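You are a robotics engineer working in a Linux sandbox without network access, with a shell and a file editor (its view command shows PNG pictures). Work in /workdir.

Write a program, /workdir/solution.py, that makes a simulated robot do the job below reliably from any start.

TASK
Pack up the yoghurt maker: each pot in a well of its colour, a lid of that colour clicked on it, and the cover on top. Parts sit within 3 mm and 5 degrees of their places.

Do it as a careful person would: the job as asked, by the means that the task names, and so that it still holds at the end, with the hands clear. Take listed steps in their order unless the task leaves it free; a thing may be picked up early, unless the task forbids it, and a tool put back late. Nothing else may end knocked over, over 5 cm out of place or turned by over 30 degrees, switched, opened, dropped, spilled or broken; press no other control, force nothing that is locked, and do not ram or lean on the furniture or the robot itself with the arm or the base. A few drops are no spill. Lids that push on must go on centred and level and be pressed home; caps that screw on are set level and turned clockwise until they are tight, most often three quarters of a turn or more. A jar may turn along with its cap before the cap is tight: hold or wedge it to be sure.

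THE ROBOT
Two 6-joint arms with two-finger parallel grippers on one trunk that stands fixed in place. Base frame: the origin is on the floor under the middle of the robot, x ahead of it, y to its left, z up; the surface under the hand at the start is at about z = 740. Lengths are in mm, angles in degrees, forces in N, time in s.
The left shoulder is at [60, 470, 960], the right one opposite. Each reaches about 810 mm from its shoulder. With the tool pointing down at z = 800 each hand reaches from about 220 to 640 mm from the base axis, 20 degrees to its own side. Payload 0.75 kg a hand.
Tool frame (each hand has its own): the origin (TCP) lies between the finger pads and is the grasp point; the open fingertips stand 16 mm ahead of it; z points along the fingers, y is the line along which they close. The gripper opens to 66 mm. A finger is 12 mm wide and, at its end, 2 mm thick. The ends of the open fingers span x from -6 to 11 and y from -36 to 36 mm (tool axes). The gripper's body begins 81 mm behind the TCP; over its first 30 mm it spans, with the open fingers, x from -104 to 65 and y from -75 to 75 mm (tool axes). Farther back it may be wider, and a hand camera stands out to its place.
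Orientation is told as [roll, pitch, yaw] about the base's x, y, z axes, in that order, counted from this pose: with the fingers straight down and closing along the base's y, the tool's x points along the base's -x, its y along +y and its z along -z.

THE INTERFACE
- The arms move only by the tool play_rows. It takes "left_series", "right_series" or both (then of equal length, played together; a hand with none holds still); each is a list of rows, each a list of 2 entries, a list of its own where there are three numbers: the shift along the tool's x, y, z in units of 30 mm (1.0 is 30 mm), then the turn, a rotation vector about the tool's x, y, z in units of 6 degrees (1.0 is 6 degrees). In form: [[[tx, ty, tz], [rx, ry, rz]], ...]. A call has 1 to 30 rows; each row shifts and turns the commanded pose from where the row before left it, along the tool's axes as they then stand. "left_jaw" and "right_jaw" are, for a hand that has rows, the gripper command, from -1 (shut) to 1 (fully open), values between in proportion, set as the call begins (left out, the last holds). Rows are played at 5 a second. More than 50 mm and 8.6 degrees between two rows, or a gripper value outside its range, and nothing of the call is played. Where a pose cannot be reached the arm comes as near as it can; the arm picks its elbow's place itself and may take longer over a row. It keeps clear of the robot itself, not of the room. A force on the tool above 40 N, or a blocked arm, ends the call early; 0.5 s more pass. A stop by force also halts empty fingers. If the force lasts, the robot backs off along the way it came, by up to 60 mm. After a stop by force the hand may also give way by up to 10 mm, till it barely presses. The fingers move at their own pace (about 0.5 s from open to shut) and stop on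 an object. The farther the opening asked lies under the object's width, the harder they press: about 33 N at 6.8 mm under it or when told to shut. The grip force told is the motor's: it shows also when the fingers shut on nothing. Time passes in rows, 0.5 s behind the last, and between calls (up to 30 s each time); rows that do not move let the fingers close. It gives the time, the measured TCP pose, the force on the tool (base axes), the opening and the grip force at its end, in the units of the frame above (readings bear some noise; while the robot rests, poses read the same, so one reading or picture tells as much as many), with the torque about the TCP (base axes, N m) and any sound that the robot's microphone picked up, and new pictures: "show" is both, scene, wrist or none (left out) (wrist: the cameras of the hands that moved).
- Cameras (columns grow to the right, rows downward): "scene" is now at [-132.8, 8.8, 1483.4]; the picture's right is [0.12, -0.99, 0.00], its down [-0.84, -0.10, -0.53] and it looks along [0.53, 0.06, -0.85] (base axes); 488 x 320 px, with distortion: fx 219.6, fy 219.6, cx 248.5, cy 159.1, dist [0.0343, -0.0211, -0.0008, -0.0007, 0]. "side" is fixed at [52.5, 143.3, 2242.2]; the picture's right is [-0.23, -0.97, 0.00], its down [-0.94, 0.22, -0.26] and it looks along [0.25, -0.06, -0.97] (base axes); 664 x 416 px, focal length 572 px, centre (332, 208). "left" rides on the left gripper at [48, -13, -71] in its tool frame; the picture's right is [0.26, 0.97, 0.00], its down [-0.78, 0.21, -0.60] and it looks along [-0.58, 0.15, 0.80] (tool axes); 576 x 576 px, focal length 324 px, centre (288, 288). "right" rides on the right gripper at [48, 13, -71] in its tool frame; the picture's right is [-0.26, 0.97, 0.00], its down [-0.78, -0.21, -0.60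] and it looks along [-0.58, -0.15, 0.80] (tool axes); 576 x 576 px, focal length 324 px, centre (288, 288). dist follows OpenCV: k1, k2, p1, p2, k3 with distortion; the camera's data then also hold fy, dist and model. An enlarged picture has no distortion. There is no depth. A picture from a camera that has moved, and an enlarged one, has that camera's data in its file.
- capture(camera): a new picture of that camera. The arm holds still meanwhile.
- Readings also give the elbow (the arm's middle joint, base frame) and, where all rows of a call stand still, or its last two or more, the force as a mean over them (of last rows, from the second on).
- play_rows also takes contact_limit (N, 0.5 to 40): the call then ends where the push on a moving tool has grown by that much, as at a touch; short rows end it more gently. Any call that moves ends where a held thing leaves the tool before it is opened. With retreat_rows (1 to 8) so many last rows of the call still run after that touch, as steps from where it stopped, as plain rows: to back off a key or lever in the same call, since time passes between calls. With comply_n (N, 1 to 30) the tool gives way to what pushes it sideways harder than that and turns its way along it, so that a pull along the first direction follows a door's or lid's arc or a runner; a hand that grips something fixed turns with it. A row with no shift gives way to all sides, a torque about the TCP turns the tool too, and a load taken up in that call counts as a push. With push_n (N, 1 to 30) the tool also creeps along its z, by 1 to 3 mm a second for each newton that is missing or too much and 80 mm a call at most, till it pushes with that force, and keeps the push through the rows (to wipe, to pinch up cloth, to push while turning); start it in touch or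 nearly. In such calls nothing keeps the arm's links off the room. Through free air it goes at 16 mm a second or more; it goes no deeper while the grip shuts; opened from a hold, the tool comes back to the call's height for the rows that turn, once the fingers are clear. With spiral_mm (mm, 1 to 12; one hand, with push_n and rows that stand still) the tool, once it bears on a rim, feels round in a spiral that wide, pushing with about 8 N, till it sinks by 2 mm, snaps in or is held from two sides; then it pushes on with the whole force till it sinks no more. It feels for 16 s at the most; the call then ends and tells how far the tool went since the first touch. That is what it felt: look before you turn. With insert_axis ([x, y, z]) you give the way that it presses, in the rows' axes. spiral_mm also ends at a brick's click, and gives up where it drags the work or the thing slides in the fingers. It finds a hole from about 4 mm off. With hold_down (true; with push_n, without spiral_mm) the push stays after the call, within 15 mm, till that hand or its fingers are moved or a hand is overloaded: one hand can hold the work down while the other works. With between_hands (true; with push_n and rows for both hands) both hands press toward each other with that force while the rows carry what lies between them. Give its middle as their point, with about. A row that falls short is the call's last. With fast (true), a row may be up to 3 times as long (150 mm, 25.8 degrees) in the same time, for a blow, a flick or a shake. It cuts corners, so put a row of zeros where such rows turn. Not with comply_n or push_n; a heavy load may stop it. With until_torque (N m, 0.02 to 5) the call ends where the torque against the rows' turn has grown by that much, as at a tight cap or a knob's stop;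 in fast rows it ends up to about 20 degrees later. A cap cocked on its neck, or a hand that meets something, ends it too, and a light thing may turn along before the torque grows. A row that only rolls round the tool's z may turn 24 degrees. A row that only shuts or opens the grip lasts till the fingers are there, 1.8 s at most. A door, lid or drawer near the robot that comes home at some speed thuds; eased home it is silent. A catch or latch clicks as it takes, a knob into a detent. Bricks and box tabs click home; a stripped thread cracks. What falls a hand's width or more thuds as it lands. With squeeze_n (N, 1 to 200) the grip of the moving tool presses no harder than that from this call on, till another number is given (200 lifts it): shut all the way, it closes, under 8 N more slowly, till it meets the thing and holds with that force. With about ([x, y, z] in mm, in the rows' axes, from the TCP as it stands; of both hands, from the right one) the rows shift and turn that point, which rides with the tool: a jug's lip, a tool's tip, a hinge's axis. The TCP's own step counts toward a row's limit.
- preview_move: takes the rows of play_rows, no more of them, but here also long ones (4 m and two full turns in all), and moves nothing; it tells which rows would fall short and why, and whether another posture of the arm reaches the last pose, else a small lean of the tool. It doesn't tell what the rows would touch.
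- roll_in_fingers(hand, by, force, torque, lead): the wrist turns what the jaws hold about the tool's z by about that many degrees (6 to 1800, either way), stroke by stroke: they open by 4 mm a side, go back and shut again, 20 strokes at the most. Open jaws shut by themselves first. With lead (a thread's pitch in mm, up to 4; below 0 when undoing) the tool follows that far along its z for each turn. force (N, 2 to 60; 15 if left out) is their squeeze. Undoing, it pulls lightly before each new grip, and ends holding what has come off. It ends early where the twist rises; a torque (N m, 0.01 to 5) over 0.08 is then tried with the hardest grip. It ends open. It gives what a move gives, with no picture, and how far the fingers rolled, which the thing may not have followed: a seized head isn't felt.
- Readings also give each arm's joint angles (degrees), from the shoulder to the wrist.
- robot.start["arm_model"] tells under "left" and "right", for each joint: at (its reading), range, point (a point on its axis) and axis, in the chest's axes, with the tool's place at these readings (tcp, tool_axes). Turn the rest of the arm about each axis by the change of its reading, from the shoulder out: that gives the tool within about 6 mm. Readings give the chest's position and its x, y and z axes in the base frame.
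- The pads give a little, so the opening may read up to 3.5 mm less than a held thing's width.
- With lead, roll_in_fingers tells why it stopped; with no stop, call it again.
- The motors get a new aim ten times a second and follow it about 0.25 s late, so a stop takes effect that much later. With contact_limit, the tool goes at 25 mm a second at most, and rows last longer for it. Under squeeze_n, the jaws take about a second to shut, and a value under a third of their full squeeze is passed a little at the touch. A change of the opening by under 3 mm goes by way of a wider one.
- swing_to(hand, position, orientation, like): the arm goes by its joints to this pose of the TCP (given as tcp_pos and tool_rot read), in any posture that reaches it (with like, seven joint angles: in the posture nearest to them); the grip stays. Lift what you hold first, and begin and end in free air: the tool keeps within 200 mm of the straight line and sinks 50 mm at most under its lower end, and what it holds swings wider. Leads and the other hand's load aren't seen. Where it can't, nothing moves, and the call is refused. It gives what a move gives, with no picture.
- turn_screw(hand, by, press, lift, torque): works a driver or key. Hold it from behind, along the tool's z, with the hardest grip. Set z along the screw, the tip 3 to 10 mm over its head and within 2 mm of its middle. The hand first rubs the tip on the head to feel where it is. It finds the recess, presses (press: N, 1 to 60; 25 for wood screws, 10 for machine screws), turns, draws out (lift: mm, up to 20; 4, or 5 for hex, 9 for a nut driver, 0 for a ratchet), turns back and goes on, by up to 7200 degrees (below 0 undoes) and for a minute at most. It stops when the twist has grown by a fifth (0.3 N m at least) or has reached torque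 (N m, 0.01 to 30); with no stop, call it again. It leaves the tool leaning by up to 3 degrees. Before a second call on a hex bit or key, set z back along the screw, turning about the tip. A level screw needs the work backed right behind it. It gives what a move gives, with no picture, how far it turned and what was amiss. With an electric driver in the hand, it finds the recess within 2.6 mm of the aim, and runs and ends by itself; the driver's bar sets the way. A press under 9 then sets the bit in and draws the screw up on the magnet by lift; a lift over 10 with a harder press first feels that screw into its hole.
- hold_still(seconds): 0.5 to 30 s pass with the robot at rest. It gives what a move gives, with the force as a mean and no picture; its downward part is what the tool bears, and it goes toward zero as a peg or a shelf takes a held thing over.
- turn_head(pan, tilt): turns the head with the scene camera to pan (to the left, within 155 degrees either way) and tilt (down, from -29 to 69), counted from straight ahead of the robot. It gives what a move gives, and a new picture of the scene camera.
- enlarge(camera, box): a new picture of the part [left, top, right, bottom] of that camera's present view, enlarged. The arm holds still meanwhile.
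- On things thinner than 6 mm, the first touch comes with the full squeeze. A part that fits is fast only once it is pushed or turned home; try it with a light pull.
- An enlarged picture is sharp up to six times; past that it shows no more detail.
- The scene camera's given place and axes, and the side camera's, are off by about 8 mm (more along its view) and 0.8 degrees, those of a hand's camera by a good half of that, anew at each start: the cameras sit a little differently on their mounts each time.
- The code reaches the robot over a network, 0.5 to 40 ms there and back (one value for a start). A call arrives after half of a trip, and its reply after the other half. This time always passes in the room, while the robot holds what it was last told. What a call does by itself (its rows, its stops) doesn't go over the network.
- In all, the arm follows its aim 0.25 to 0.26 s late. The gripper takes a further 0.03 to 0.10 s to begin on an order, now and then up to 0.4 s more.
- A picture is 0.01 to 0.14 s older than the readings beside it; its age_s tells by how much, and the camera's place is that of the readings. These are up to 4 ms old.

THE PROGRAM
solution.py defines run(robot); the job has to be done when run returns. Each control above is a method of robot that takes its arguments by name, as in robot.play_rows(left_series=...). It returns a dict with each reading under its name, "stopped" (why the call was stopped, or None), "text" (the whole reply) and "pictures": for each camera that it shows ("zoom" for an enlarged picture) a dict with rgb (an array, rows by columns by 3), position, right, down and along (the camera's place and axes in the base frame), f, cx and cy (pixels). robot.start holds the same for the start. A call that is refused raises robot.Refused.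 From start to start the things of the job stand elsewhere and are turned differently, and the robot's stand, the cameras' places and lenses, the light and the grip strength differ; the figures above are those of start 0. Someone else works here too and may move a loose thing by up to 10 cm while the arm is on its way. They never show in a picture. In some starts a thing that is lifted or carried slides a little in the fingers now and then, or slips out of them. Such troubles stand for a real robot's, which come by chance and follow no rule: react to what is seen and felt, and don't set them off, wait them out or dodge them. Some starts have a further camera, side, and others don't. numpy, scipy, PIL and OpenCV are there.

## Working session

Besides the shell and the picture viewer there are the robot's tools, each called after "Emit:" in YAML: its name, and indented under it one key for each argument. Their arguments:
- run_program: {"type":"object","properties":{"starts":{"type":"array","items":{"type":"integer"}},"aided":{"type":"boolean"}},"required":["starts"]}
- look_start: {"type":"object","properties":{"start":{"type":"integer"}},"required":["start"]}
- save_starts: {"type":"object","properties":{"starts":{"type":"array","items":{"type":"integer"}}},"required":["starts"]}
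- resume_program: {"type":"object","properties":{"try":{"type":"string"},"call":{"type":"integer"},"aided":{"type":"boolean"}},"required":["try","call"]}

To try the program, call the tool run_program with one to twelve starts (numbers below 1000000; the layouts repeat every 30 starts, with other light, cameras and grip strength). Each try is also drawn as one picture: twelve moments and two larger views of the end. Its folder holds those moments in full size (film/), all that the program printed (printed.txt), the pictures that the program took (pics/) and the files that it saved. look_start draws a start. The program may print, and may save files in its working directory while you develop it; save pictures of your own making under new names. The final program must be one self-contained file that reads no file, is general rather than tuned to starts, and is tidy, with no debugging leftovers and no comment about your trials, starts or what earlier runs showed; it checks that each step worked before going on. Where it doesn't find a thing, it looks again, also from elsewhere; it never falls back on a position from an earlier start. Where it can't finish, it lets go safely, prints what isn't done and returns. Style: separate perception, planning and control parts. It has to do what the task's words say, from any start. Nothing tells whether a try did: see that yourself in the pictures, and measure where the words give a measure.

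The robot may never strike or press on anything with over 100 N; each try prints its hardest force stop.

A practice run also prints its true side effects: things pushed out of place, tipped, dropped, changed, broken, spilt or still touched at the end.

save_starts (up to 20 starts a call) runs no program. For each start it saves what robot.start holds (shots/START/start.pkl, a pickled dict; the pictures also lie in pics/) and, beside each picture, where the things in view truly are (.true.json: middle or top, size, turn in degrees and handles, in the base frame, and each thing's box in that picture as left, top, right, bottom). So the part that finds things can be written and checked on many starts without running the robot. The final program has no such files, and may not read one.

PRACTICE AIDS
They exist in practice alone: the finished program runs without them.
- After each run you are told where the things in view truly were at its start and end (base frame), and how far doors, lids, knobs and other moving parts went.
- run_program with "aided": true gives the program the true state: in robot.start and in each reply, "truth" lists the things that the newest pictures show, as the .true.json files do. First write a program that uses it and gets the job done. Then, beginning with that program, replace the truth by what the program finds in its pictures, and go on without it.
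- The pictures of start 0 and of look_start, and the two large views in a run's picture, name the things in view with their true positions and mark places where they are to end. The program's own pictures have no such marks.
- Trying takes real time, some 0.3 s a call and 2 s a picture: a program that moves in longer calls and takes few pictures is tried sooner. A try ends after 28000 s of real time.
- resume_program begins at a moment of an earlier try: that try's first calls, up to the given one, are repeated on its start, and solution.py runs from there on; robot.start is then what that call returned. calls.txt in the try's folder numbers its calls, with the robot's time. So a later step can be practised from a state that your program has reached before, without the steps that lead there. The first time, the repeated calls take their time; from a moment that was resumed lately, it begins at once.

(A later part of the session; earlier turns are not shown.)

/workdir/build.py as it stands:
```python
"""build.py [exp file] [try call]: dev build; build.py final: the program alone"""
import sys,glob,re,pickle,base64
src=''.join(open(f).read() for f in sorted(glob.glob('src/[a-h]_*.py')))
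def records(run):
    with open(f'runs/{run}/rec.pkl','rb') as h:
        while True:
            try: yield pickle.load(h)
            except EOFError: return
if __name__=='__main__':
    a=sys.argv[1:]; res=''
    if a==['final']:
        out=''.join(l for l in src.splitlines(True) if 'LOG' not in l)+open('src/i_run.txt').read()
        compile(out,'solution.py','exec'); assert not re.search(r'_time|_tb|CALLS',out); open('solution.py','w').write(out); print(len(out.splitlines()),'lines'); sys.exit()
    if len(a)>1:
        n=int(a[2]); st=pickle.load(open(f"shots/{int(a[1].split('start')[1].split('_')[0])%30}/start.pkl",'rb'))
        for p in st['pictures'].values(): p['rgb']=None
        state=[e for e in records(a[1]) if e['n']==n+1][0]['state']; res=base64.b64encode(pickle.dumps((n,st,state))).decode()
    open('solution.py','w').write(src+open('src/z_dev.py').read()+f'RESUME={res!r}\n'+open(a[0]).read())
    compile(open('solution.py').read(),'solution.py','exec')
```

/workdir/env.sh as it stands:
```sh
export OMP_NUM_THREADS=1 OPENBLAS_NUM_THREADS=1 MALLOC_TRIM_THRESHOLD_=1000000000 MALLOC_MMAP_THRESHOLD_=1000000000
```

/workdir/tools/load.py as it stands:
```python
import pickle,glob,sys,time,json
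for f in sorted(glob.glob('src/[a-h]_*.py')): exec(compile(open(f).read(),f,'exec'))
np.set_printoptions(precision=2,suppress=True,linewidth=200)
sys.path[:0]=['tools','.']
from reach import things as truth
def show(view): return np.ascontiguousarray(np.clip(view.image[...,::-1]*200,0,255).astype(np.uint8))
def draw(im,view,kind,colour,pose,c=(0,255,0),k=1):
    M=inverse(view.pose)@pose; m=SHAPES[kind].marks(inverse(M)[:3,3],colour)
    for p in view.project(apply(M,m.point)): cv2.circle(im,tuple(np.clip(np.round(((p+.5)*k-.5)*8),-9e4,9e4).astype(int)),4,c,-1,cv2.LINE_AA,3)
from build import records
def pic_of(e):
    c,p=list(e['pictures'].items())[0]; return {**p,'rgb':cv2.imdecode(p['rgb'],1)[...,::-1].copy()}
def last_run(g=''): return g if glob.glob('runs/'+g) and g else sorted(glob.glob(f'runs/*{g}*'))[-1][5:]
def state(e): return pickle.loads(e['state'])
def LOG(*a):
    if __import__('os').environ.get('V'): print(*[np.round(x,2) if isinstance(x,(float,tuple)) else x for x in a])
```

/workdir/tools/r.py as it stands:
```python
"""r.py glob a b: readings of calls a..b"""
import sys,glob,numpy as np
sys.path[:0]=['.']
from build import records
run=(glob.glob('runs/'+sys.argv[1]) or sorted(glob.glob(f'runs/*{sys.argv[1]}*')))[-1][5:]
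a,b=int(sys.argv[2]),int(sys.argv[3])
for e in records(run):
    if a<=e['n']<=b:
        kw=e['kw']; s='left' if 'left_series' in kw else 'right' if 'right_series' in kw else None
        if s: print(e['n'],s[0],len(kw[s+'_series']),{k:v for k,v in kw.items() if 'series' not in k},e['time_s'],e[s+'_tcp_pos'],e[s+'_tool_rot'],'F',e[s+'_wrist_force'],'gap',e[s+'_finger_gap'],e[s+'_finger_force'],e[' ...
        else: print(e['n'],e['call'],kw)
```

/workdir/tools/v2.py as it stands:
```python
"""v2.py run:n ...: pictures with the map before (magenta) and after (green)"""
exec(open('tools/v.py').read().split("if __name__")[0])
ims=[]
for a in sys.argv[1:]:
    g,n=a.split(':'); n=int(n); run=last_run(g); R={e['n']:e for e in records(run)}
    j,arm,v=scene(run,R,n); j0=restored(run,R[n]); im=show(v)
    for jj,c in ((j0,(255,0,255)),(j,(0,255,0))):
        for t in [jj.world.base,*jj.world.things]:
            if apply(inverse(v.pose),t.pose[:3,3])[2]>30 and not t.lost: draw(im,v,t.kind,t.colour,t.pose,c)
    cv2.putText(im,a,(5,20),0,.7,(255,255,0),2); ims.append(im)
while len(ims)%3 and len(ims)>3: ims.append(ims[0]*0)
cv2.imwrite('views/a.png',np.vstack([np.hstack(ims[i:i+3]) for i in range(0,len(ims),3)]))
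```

View /workdir/views/a.png

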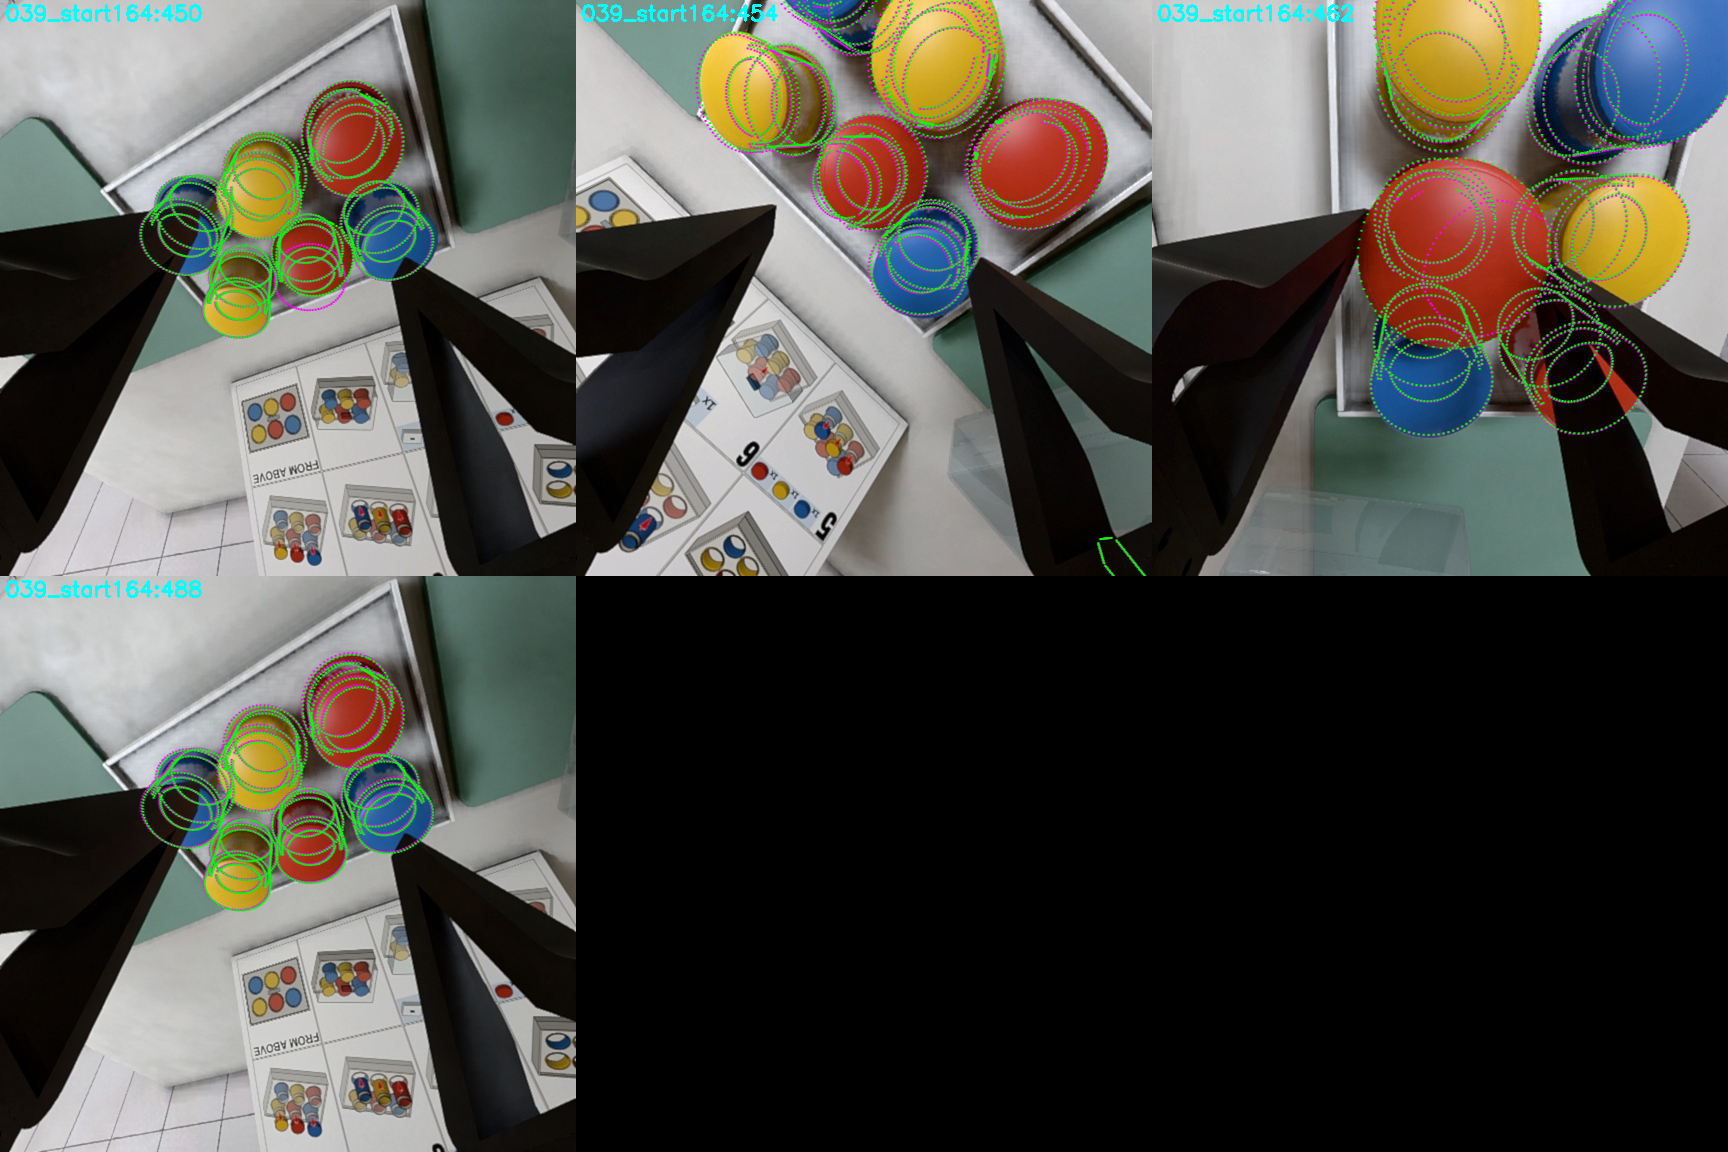

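```bash
cd /workdir && . ./env.sh && python tools/v2.py 035_start164:306 035_start164:376 035_start164:398; cat > /tmp/q.py <<'E'
exec(open('tools/v.py').read().split("if __name__")[0])
for e in records('039_start164'):
    if 436<=e['n']<=530:
        h=[l for l in e['text'].splitlines() if 'heard' in l or 'sound' in l]
        if h or 468<=e['n']<=485: print(e['n'],h,np.round(e['left_wrist_force']),e['left_tcp_pos'],e['left_finger_gap'])
E
python /tmp/q.py; sed -n '298,303p;235,238p' runs/039_start164/calls.txt | cut -c1-200
```

```text
442 ['heard: snap'] [-2.  1. 13.] [430.7, 152.2, 839.3] 55.4
468 [] [-7.  4. -0.] [510.1, 88.0, 854.6] 56.2
469 [] [-11.   6.  -1.] [510.0, 87.8, 843.3] 56.2
470 [] [ 6. -4. 15.] [509.3, 87.7, 840.9] 56.2
471 [] [-7.  4. -2.] [509.0, 87.6, 840.8] 56.2
472 [] [-2.  0. 19.] [508.9, 87.8, 840.5] 56.2
473 [] [ 3. -2.  3.] [509.2, 87.5, 840.5] 56.2
474 [] [ 3. -2.  0.] [509.5, 87.4, 840.4] 62.8
475 [] [-11.   6.  -2.] [508.1, 89.0, 863.3] 62.8
476 [] [ 5. -2.  1.] [508.9, 88.9, 863.2] 65.7
477 [] [ 0. -0. -4.] [514.7, 110.5, 924.0] 65.7
478 [] [ 0. -0. -4.] [514.8, 110.5, 924.3] 65.7
479 [] [ 2. -2. -2.] [515.6, 110.0, 926.9] 20.3
480 [] [ 0. -1.  2.] [511.2, 87.0, 870.1] 20.3
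481 [] [ 3. -2.  2.] [509.5, 86.3, 866.7] 20.3
482 [] [ 2. -1.  3.] [509.7, 86.0, 854.9] 20.3
483 [] [-1.  2. 24.] [509.5, 86.3, 853.3] 19.6
484 [] [ 1. -0.  6.] [509.5, 86.2, 853.6] 19.6
485 [] [-9.  7. -1.] [507.5, 86.5, 870.5] 20.3
235 454.7 s play_rows
236 456.7 s play_rows
237 457.6 s play_rows
238 460.0 s play_rows
298 559.6 s play_rows
299 561.6 s play_rows
300 564.0 s play_rows
301 564.9 s play_rows
302 567.1 s play_rows
303 568.6 s play_rows
```

View /workdir/views/a.png

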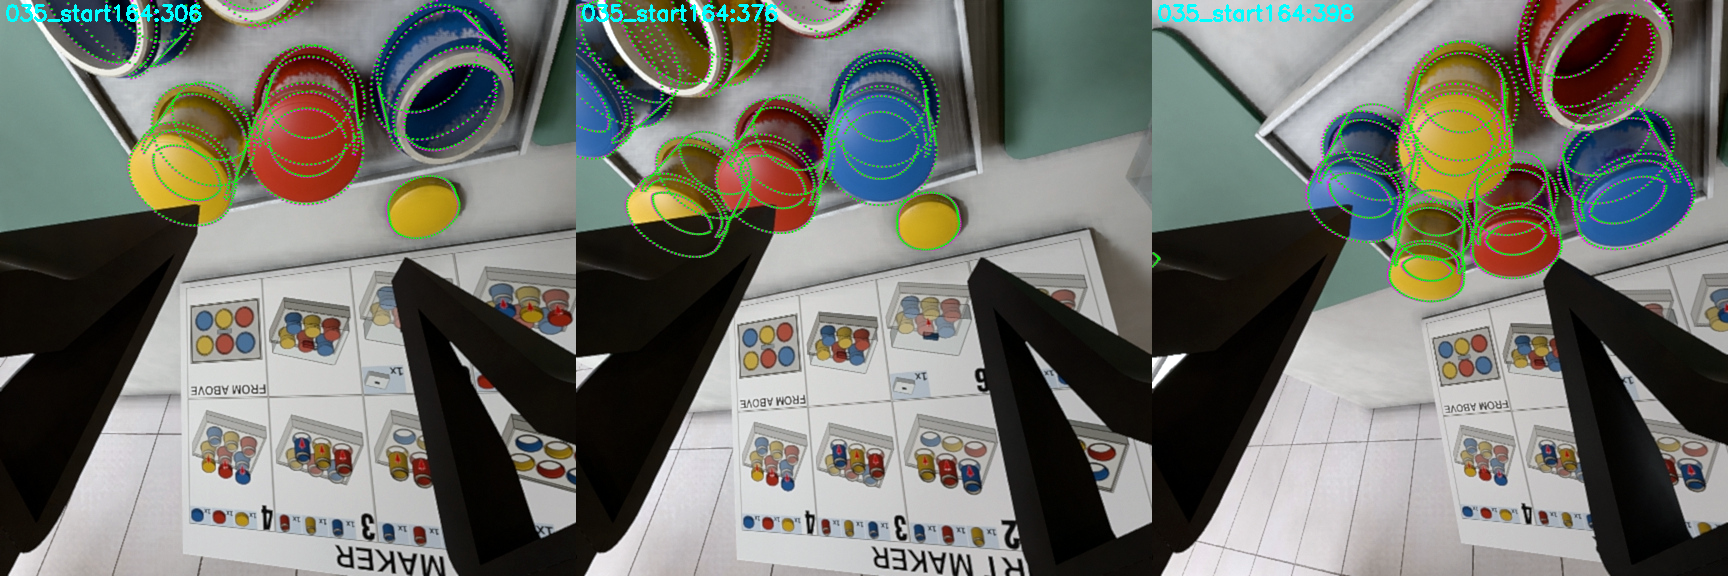

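```bash
cd /workdir && grep -H -B3 -A0 "pressed 22" runs/0{25,31,32,33,34,35}*/log.txt | grep "enter\|pressed" | sed 's/runs.//;s/.log.txt//' | cut -c1-100 | awk '{printf "%s ", $0; if ($0 ~ /pressed 22/) print ""}' | sed 's/0[0-9][0-9]_start[0-9]*-//2g' | cut -c1-200; grep -H "pushed" runs/0*/log.txt | cut -c1-100
```

```text
031_start24-400   enter [ 3.82 -2.69  5.28] 402   pressed 14 [ 1.47 -1.13  3.21] False 031_start24:404   pressed 22 [-2.23  2.01 -9.64] True 
031_start24-504   enter [ 2.01 -0.16  8.77] 508   pressed 14 [ 0.53  2.41 -0.37] False 031_start24:510   pressed 22 [ -4.38   6.65 -11.65] False 
031_start26-362   enter [ 1.52 -1.48  6.13] 364   pressed 14 [ 0.85 -0.08  2.63] False 031_start26:366   pressed 22 [ 0.24  0.85 -1.48] True 
031_start70-276   enter [ 1.36 -0.82  5.26] 278   pressed 14 [ 1.7  -0.82  3.41] False 031_start70:280   pressed 22 [ 0.14  0.22 -1.1 ] True 
032_start127-347   enter [ 1.75 -2.84  3.83] 349   pressed 14 [ 1.14 -1.77  3.25] False 032_start127:351   pressed 22 [-0.4   0.06 -1.24] True 
032_start28-332   enter [ 1.94 -2.3   6.82] 334   pressed 14 [ 1.7  -3.21  3.62] False 032_start28:336   pressed 22 [-0.1  -1.43 -1.09] False 
033_start132-315   enter [ 1.37 -2.58  9.23] 319   pressed 14 [-1.38 -0.54  5.04] False 033_start132:321   pressed 22 [-1.44 -0.21  0.66] True 
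033_start132-373   enter [ 0.2  -1.23  6.83] 375   pressed 14 [-0.38 -1.1   3.89] False 033_start132:377   pressed 22 [-2.07  0.93  1.53] True 
033_start138-288   enter [ 4.67 -3.14  6.88] 290   pressed 14 [ 2.79 -2.04  2.16] False 033_start138:292   pressed 22 [ 2.45 -2.04  1.85] False 
034_start153-321   enter [ 1.63 -1.7   6.44] 323   pressed 14 [ 1.51 -1.21  2.94] False 034_start153:325   pressed 22 [-1.53  0.51 -7.43] True 
035_start163-272   enter [-0.63  0.11  4.62] 274   pressed 14 [-0.86  0.74  3.72] False 035_start163:276   pressed 22 [-1.71  0.97  3.03] True 
035_start164-255   enter [ 4.25 -3.96  8.22] 259   pressed 14 [ 2.   -3.12  2.81] False 035_start164:261   pressed 22 [ 1.68 -3.    2.71] False 
runs/028_start23/log.txt:229   pushed [-0.07 -0.74  1.45] True
runs/028_start23/log.txt:259   pushed [-0.88 -0.03  1.28] True
runs/030_start23/log.txt:432   pushed [1.   0.05 6.54] False
runs/031_start24/log.txt:520   pushed [ 2.7  -0.91  2.01] True
runs/032_start28/log.txt:346   pushed [-0.22  0.05  1.54] True
runs/033_start138/log.txt:303   pushed [ 1.61 -0.03  6.31] False
runs/035_start164/log.txt:272   pushed [ 1.26 -1.4   5.71] False
runs/039_start164/log.txt:484   pushed [ 0.24 -0.46  1.48] False
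```

```bash
cd /workdir && . ./env.sh && awk '$1>=280 && $1<=316' runs/035_start158/log.txt | cut -c1-170; python tools/r.py 035_start158 284 296 | cut -c1-200; ./S 035 | cut -c1-170 | sed -n '60,100p'
```

```text
283   look 0.4s 2 yellow lid [-0.2  0.2 -0.2]
283   left [ 0.    0.   58.73 -0.2  -0.11  0.  ] True
283 MOVE left red lid 1 False 2.85 7.00
285   look 0.3s 1 red lid [-1.1  2.6  1.1]
288   look 0.2s 1 red lid [ 0.3  0.2 -0.2]
291 SETBACK the left hand has come down on something
294 MOVE left red lid 1 False 3.37 20.00
296   look 0.2s 1 red lid [-0.5  0.7 -0.5]
299   look 0.2s 1 red lid [0.1 0.  0.3]
301   gap 55.50 [ 0.03  1.03 -1.07] [536.87 815.18 740.51] 0.01
304   in hand [ 0.19 -1.02 -0.    1.21  0.3  -0.01] (0.80 0.90) 55.50
304   look 0.2s 1 base [-0.2  0.1 -0.1]
306   in hand [ 0.24  0.08  0.   -0.18 -0.13  0.11] (0.81 0.88) 55.50
306   look 0.3s 1 base [ 0.2 -0.1  0. ]
307   settled 0 [0.52 0.46 0.34]
308   enter [ 1.84 -1.33  5.86]
310   pressed 14 [ 0.99 -0.31 -0.83] True
315   look 0.3s 2 red lid [-0.1 -0.  -0.2]
315   left [ 0.    0.   54.67  0.31  0.52 -0.  ] True
315 MOVE right blue lid None ([420. -20. 748.] 0.00) 7.45 15.00
284 l 26 {} 542.4 [530.1, 815.4, 852.6] [0.4, -7.2, -16.6] F [1.5, 0.8, 2.7] gap 63.5 0.0  
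285 l 1 {'show': 'wrist'} 543.1 [530.0, 815.4, 852.4] [0.4, -7.2, -16.6] F [1.2, 1.1, 3.2] gap 63.5 0.0  
286 l 4 {'left_jaw': 1.0} 544.9 [530.0, 815.4, 851.6] [0.4, -7.2, -16.6] F [0.5, 0.8, 2.6] gap 63.5 0.0  
287 l 6 {} 546.6 [537.2, 813.2, 784.4] [0.0, -6.5, -16.8] F [-6.3, -4.9, 2.5] gap 63.5 0.1  
288 l 1 {'show': 'wrist'} 547.3 [537.2, 813.1, 784.1] [0.0, -6.5, -16.8] F [-7.6, -5.8, 2.3] gap 63.5 0.1  
289 l 2 {} 548.6 [539.6, 815.1, 787.0] [0.6, -6.8, -16.9] F [-9.7, -7.3, 0.5] gap 63.5 0.1  
290 l 5 {} 550.2 [542.7, 817.8, 771.8] [1.2, -7.6, -17.0] F [-7.0, -5.2, 10.0] gap 64.3 0.7  
291 l 4 {} 551.5 [542.8, 818.0, 771.5] [1.2, -7.5, -16.9] F [-5.5, -4.3, 16.1] gap 64.3 0.8  
292 l 4 {'left_jaw': 1.0} 552.9 [542.9, 818.1, 771.5] [1.2, -7.5, -16.8] F [-5.9, -5.2, 15.2] gap 63.9 0.8  
293 l 7 {} 554.8 [542.2, 817.3, 809.1] [1.2, -7.0, -16.6] F [6.1, 5.7, -3.4] gap 63.2 0.0  
294 r 4 {'right_jaw': 1.0} 556.1 [360.5, -474.1, 1184.6] [-3.7, -27.7, 2.9] F [1.1, -0.4, -0.2] gap 65.4 0.0  
295 l 20 {} 561.2 [520.4, 798.7, 849.5] [1.0, -19.8, 43.2] F [1.2, 1.5, 2.8] gap 63.2 0.1  
296 l 1 {'show': 'wrist'} 562.0 [520.3, 798.6, 849.3] [1.0, -19.8, 43.2] F [1.6, 1.2, 3.1] gap 63.2 0.1  
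== 035_start162
 37 MOVE right blue pot 2 False 4.78 35.00
 55 enter [ 2.48 3.6 23.56]
 88 MOVE left red pot 5 False 1.98 20.00
 94 look 5.5s 3 LOST red pot UNSEEN red pot
 94 SETBACK the red pot is not where it was
 99 look 1.6s 7 red pot [-28.1 -59.3 -1. ]
 99 MOVE left red pot 5 False 1.93 20.00
330 MOVE right yellow lid 0 False 2.85 15.00
348 enter [0.92 0.57 7.07]
384 MOVE left cover None False 1.39 20.00
406 cover [-0.03 -0.59 0.26 3.44 1.44 2.51]
424 cover [-0.09 -0.27 0.2 1.07 0.63 2.21]
430 END []
== 035_start163
190 MOVE right red pot None ([330. -20. 740.] 0.00) 5.58 -0.00
199 in hand [ 0.05 0.46 -0. 0.48 -0.26 -5.75] (0.95 0.98) 52.60
230 MOVE left yellow lid 0 False 3.91 30.00
235 look 0.6s 1 yellow lid [ 22.9 -82.8 0.5]
258 MOVE left red lid 1 False 2.77 7.00
274 pressed 14 [-0.86 0.74 3.72] False
281 MOVE left blue lid 3 False 3.84 7.00
291 in hand [-0.11 2.24 -0. -1.65 0.44 -3.28] (0.83 0.94) 55.70
304 MOVE right blue lid None ([330. -20. 740.] 0.00) 9.97 -20.00
314 in hand [-0.04 -3.24 0. 0.17 -0.22 -0.33] (0.85 1.00) 56.20
347 MOVE right yellow lid 4 False 5.51 30.00
367 enter [2.77 1.59 9.18]
377 enter [0.67 1.3 7.95]
462 END []
== 035_start164
242 MOVE left red lid 1 False 2.78 7.00
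255 enter [ 4.25 -3.96 8.22]
259 pressed 14 [ 2. -3.12 2.81] False
261 pressed 22 [ 1.68 -3. 2.71] False
272 pushed [ 1.26 -1.4 5.71] False
274 left [-4.64 10.94 49.81 1.21 1.1 3.86] False
274 SETBACK the red lid does not sit in its place
278 look 0.5s 2
278 MOVE left red lid 1 False 3.19 15.00
508 END ['red lid', 'cover']
== 035_start165
```

```bash
cd /workdir && . ./env.sh && grep -n "GRASP_GAP\|RELEASE_GAP" src/d_plan.py | head; cat > /tmp/q.py <<'E'
exec(open('tools/v.py').read().split("if __name__")[0])
import glob,os
for run in sorted(os.path.basename(p) for p in glob.glob('runs/035*')):
    prev=None; o={'left':[], 'right':[]}; jaw={}
    for e in records(run):
        for s in o:
            j=e['kw'].get(s+'_jaw')
            if j==-1 and jaw.get(s)==1: o[s].append(prev[s+'_finger_gap'])
            if j is not None: jaw[s]=j
        if 'left_finger_gap' in e: prev=e
    print(run,o['left'],o['right'])
E
python /tmp/q.py
```

```text
14:GRASP_GAP = {"pot": OPEN_GAP, "lid": OPEN_GAP, "cover": 36.0}
15:RELEASE_GAP = {"pot": 61.0, "lid": 63.0, "cover": 30.0}
198:            cost = (self.strain(arm, thing, start, taking, GRASP_GAP[thing.kind])
199:                    + self.strain(arm, thing, goal, putting, RELEASE_GAP[thing.kind], seating).min())
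273:        cost = self.strain(arm, arm.load, goal, turned @ arm.grip, RELEASE_GAP[arm.load.kind])
035_start154 [66.0, 66.2, 65.6, 65.9, 66.0, 65.6] [65.8, 66.4, 65.5, 66.2, 65.8, 65.6, 66.0, 65.6]
035_start155 [65.9, 66.2, 65.9, 65.4, 65.8, 63.5, 65.9, 65.8, 65.6] [65.7, 66.0, 66.1, 65.8, 65.4, 65.8]
035_start156 [66.3, 65.7, 65.7, 65.9, 66.1, 66.0, 66.0, 65.5, 65.9, 66.0, 65.4, 65.8, 65.8] [65.8, 65.7, 66.0, 65.8, 65.9]
035_start157 [66.1, 65.9, 66.1, 65.7, 65.4, 65.9, 65.9, 65.5, 66.0] [66.1, 66.1, 66.2, 65.5, 66.0, 66.1, 66.1]
035_start158 [65.9, 66.1, 65.7, 65.9, 65.8, 65.7, 66.1, 66.0, 63.5, 65.5, 65.7, 65.8, 65.3] [66.1, 66.1, 65.9]
035_start159 [66.5, 66.3, 66.1, 66.0, 65.6, 65.6, 66.1, 65.8, 66.1, 65.8] [66.1, 65.9, 66.0, 65.8, 66.0]
035_start160 [66.2, 66.1, 65.7, 66.0, 66.0, 65.2, 66.1, 65.5, 65.7, 66.1, 65.8, 65.6, 65.8] []
035_start161 [65.9, 66.0, 65.9, 65.6, 65.9, 65.6, 65.5, 65.7, 65.6, 66.2, 66.1, 66.0] [66.0, 65.9]
035_start162 [66.2, 66.1, 65.8, 65.6, 65.7, 65.7] [66.1, 65.4, 65.6, 65.3, 65.7, 65.7, 66.1, 66.0]
035_start163 [66.0, 65.9, 65.7, 66.0, 65.7, 65.4, 63.4, 65.6] [66.1, 66.1, 66.1, 65.8, 65.9, 66.2, 66.1, 66.1, 65.5]
035_start164 [65.9, 65.9, 65.9, 66.0, 66.2, 65.6, 65.9, 65.8, 65.7, 65.3] [66.1, 66.1, 65.9, 66.2, 65.9]
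035_start165 [66.1, 66.2, 65.7, 65.8, 65.6, 65.7, 66.0, 65.7, 65.6, 66.0, 66.2, 65.9] [66.1, 66.0, 65.9, 66.1, 65.9]
```

```bash
cd /workdir && . ./env.sh && sed -i 's/"lid": 63.0, "cover": 30.0/"lid": 62.0, "cover": 30.0/' src/d_plan.py && cp -r src src_v5 && python build.py full.py
```

```text
(no output)
```

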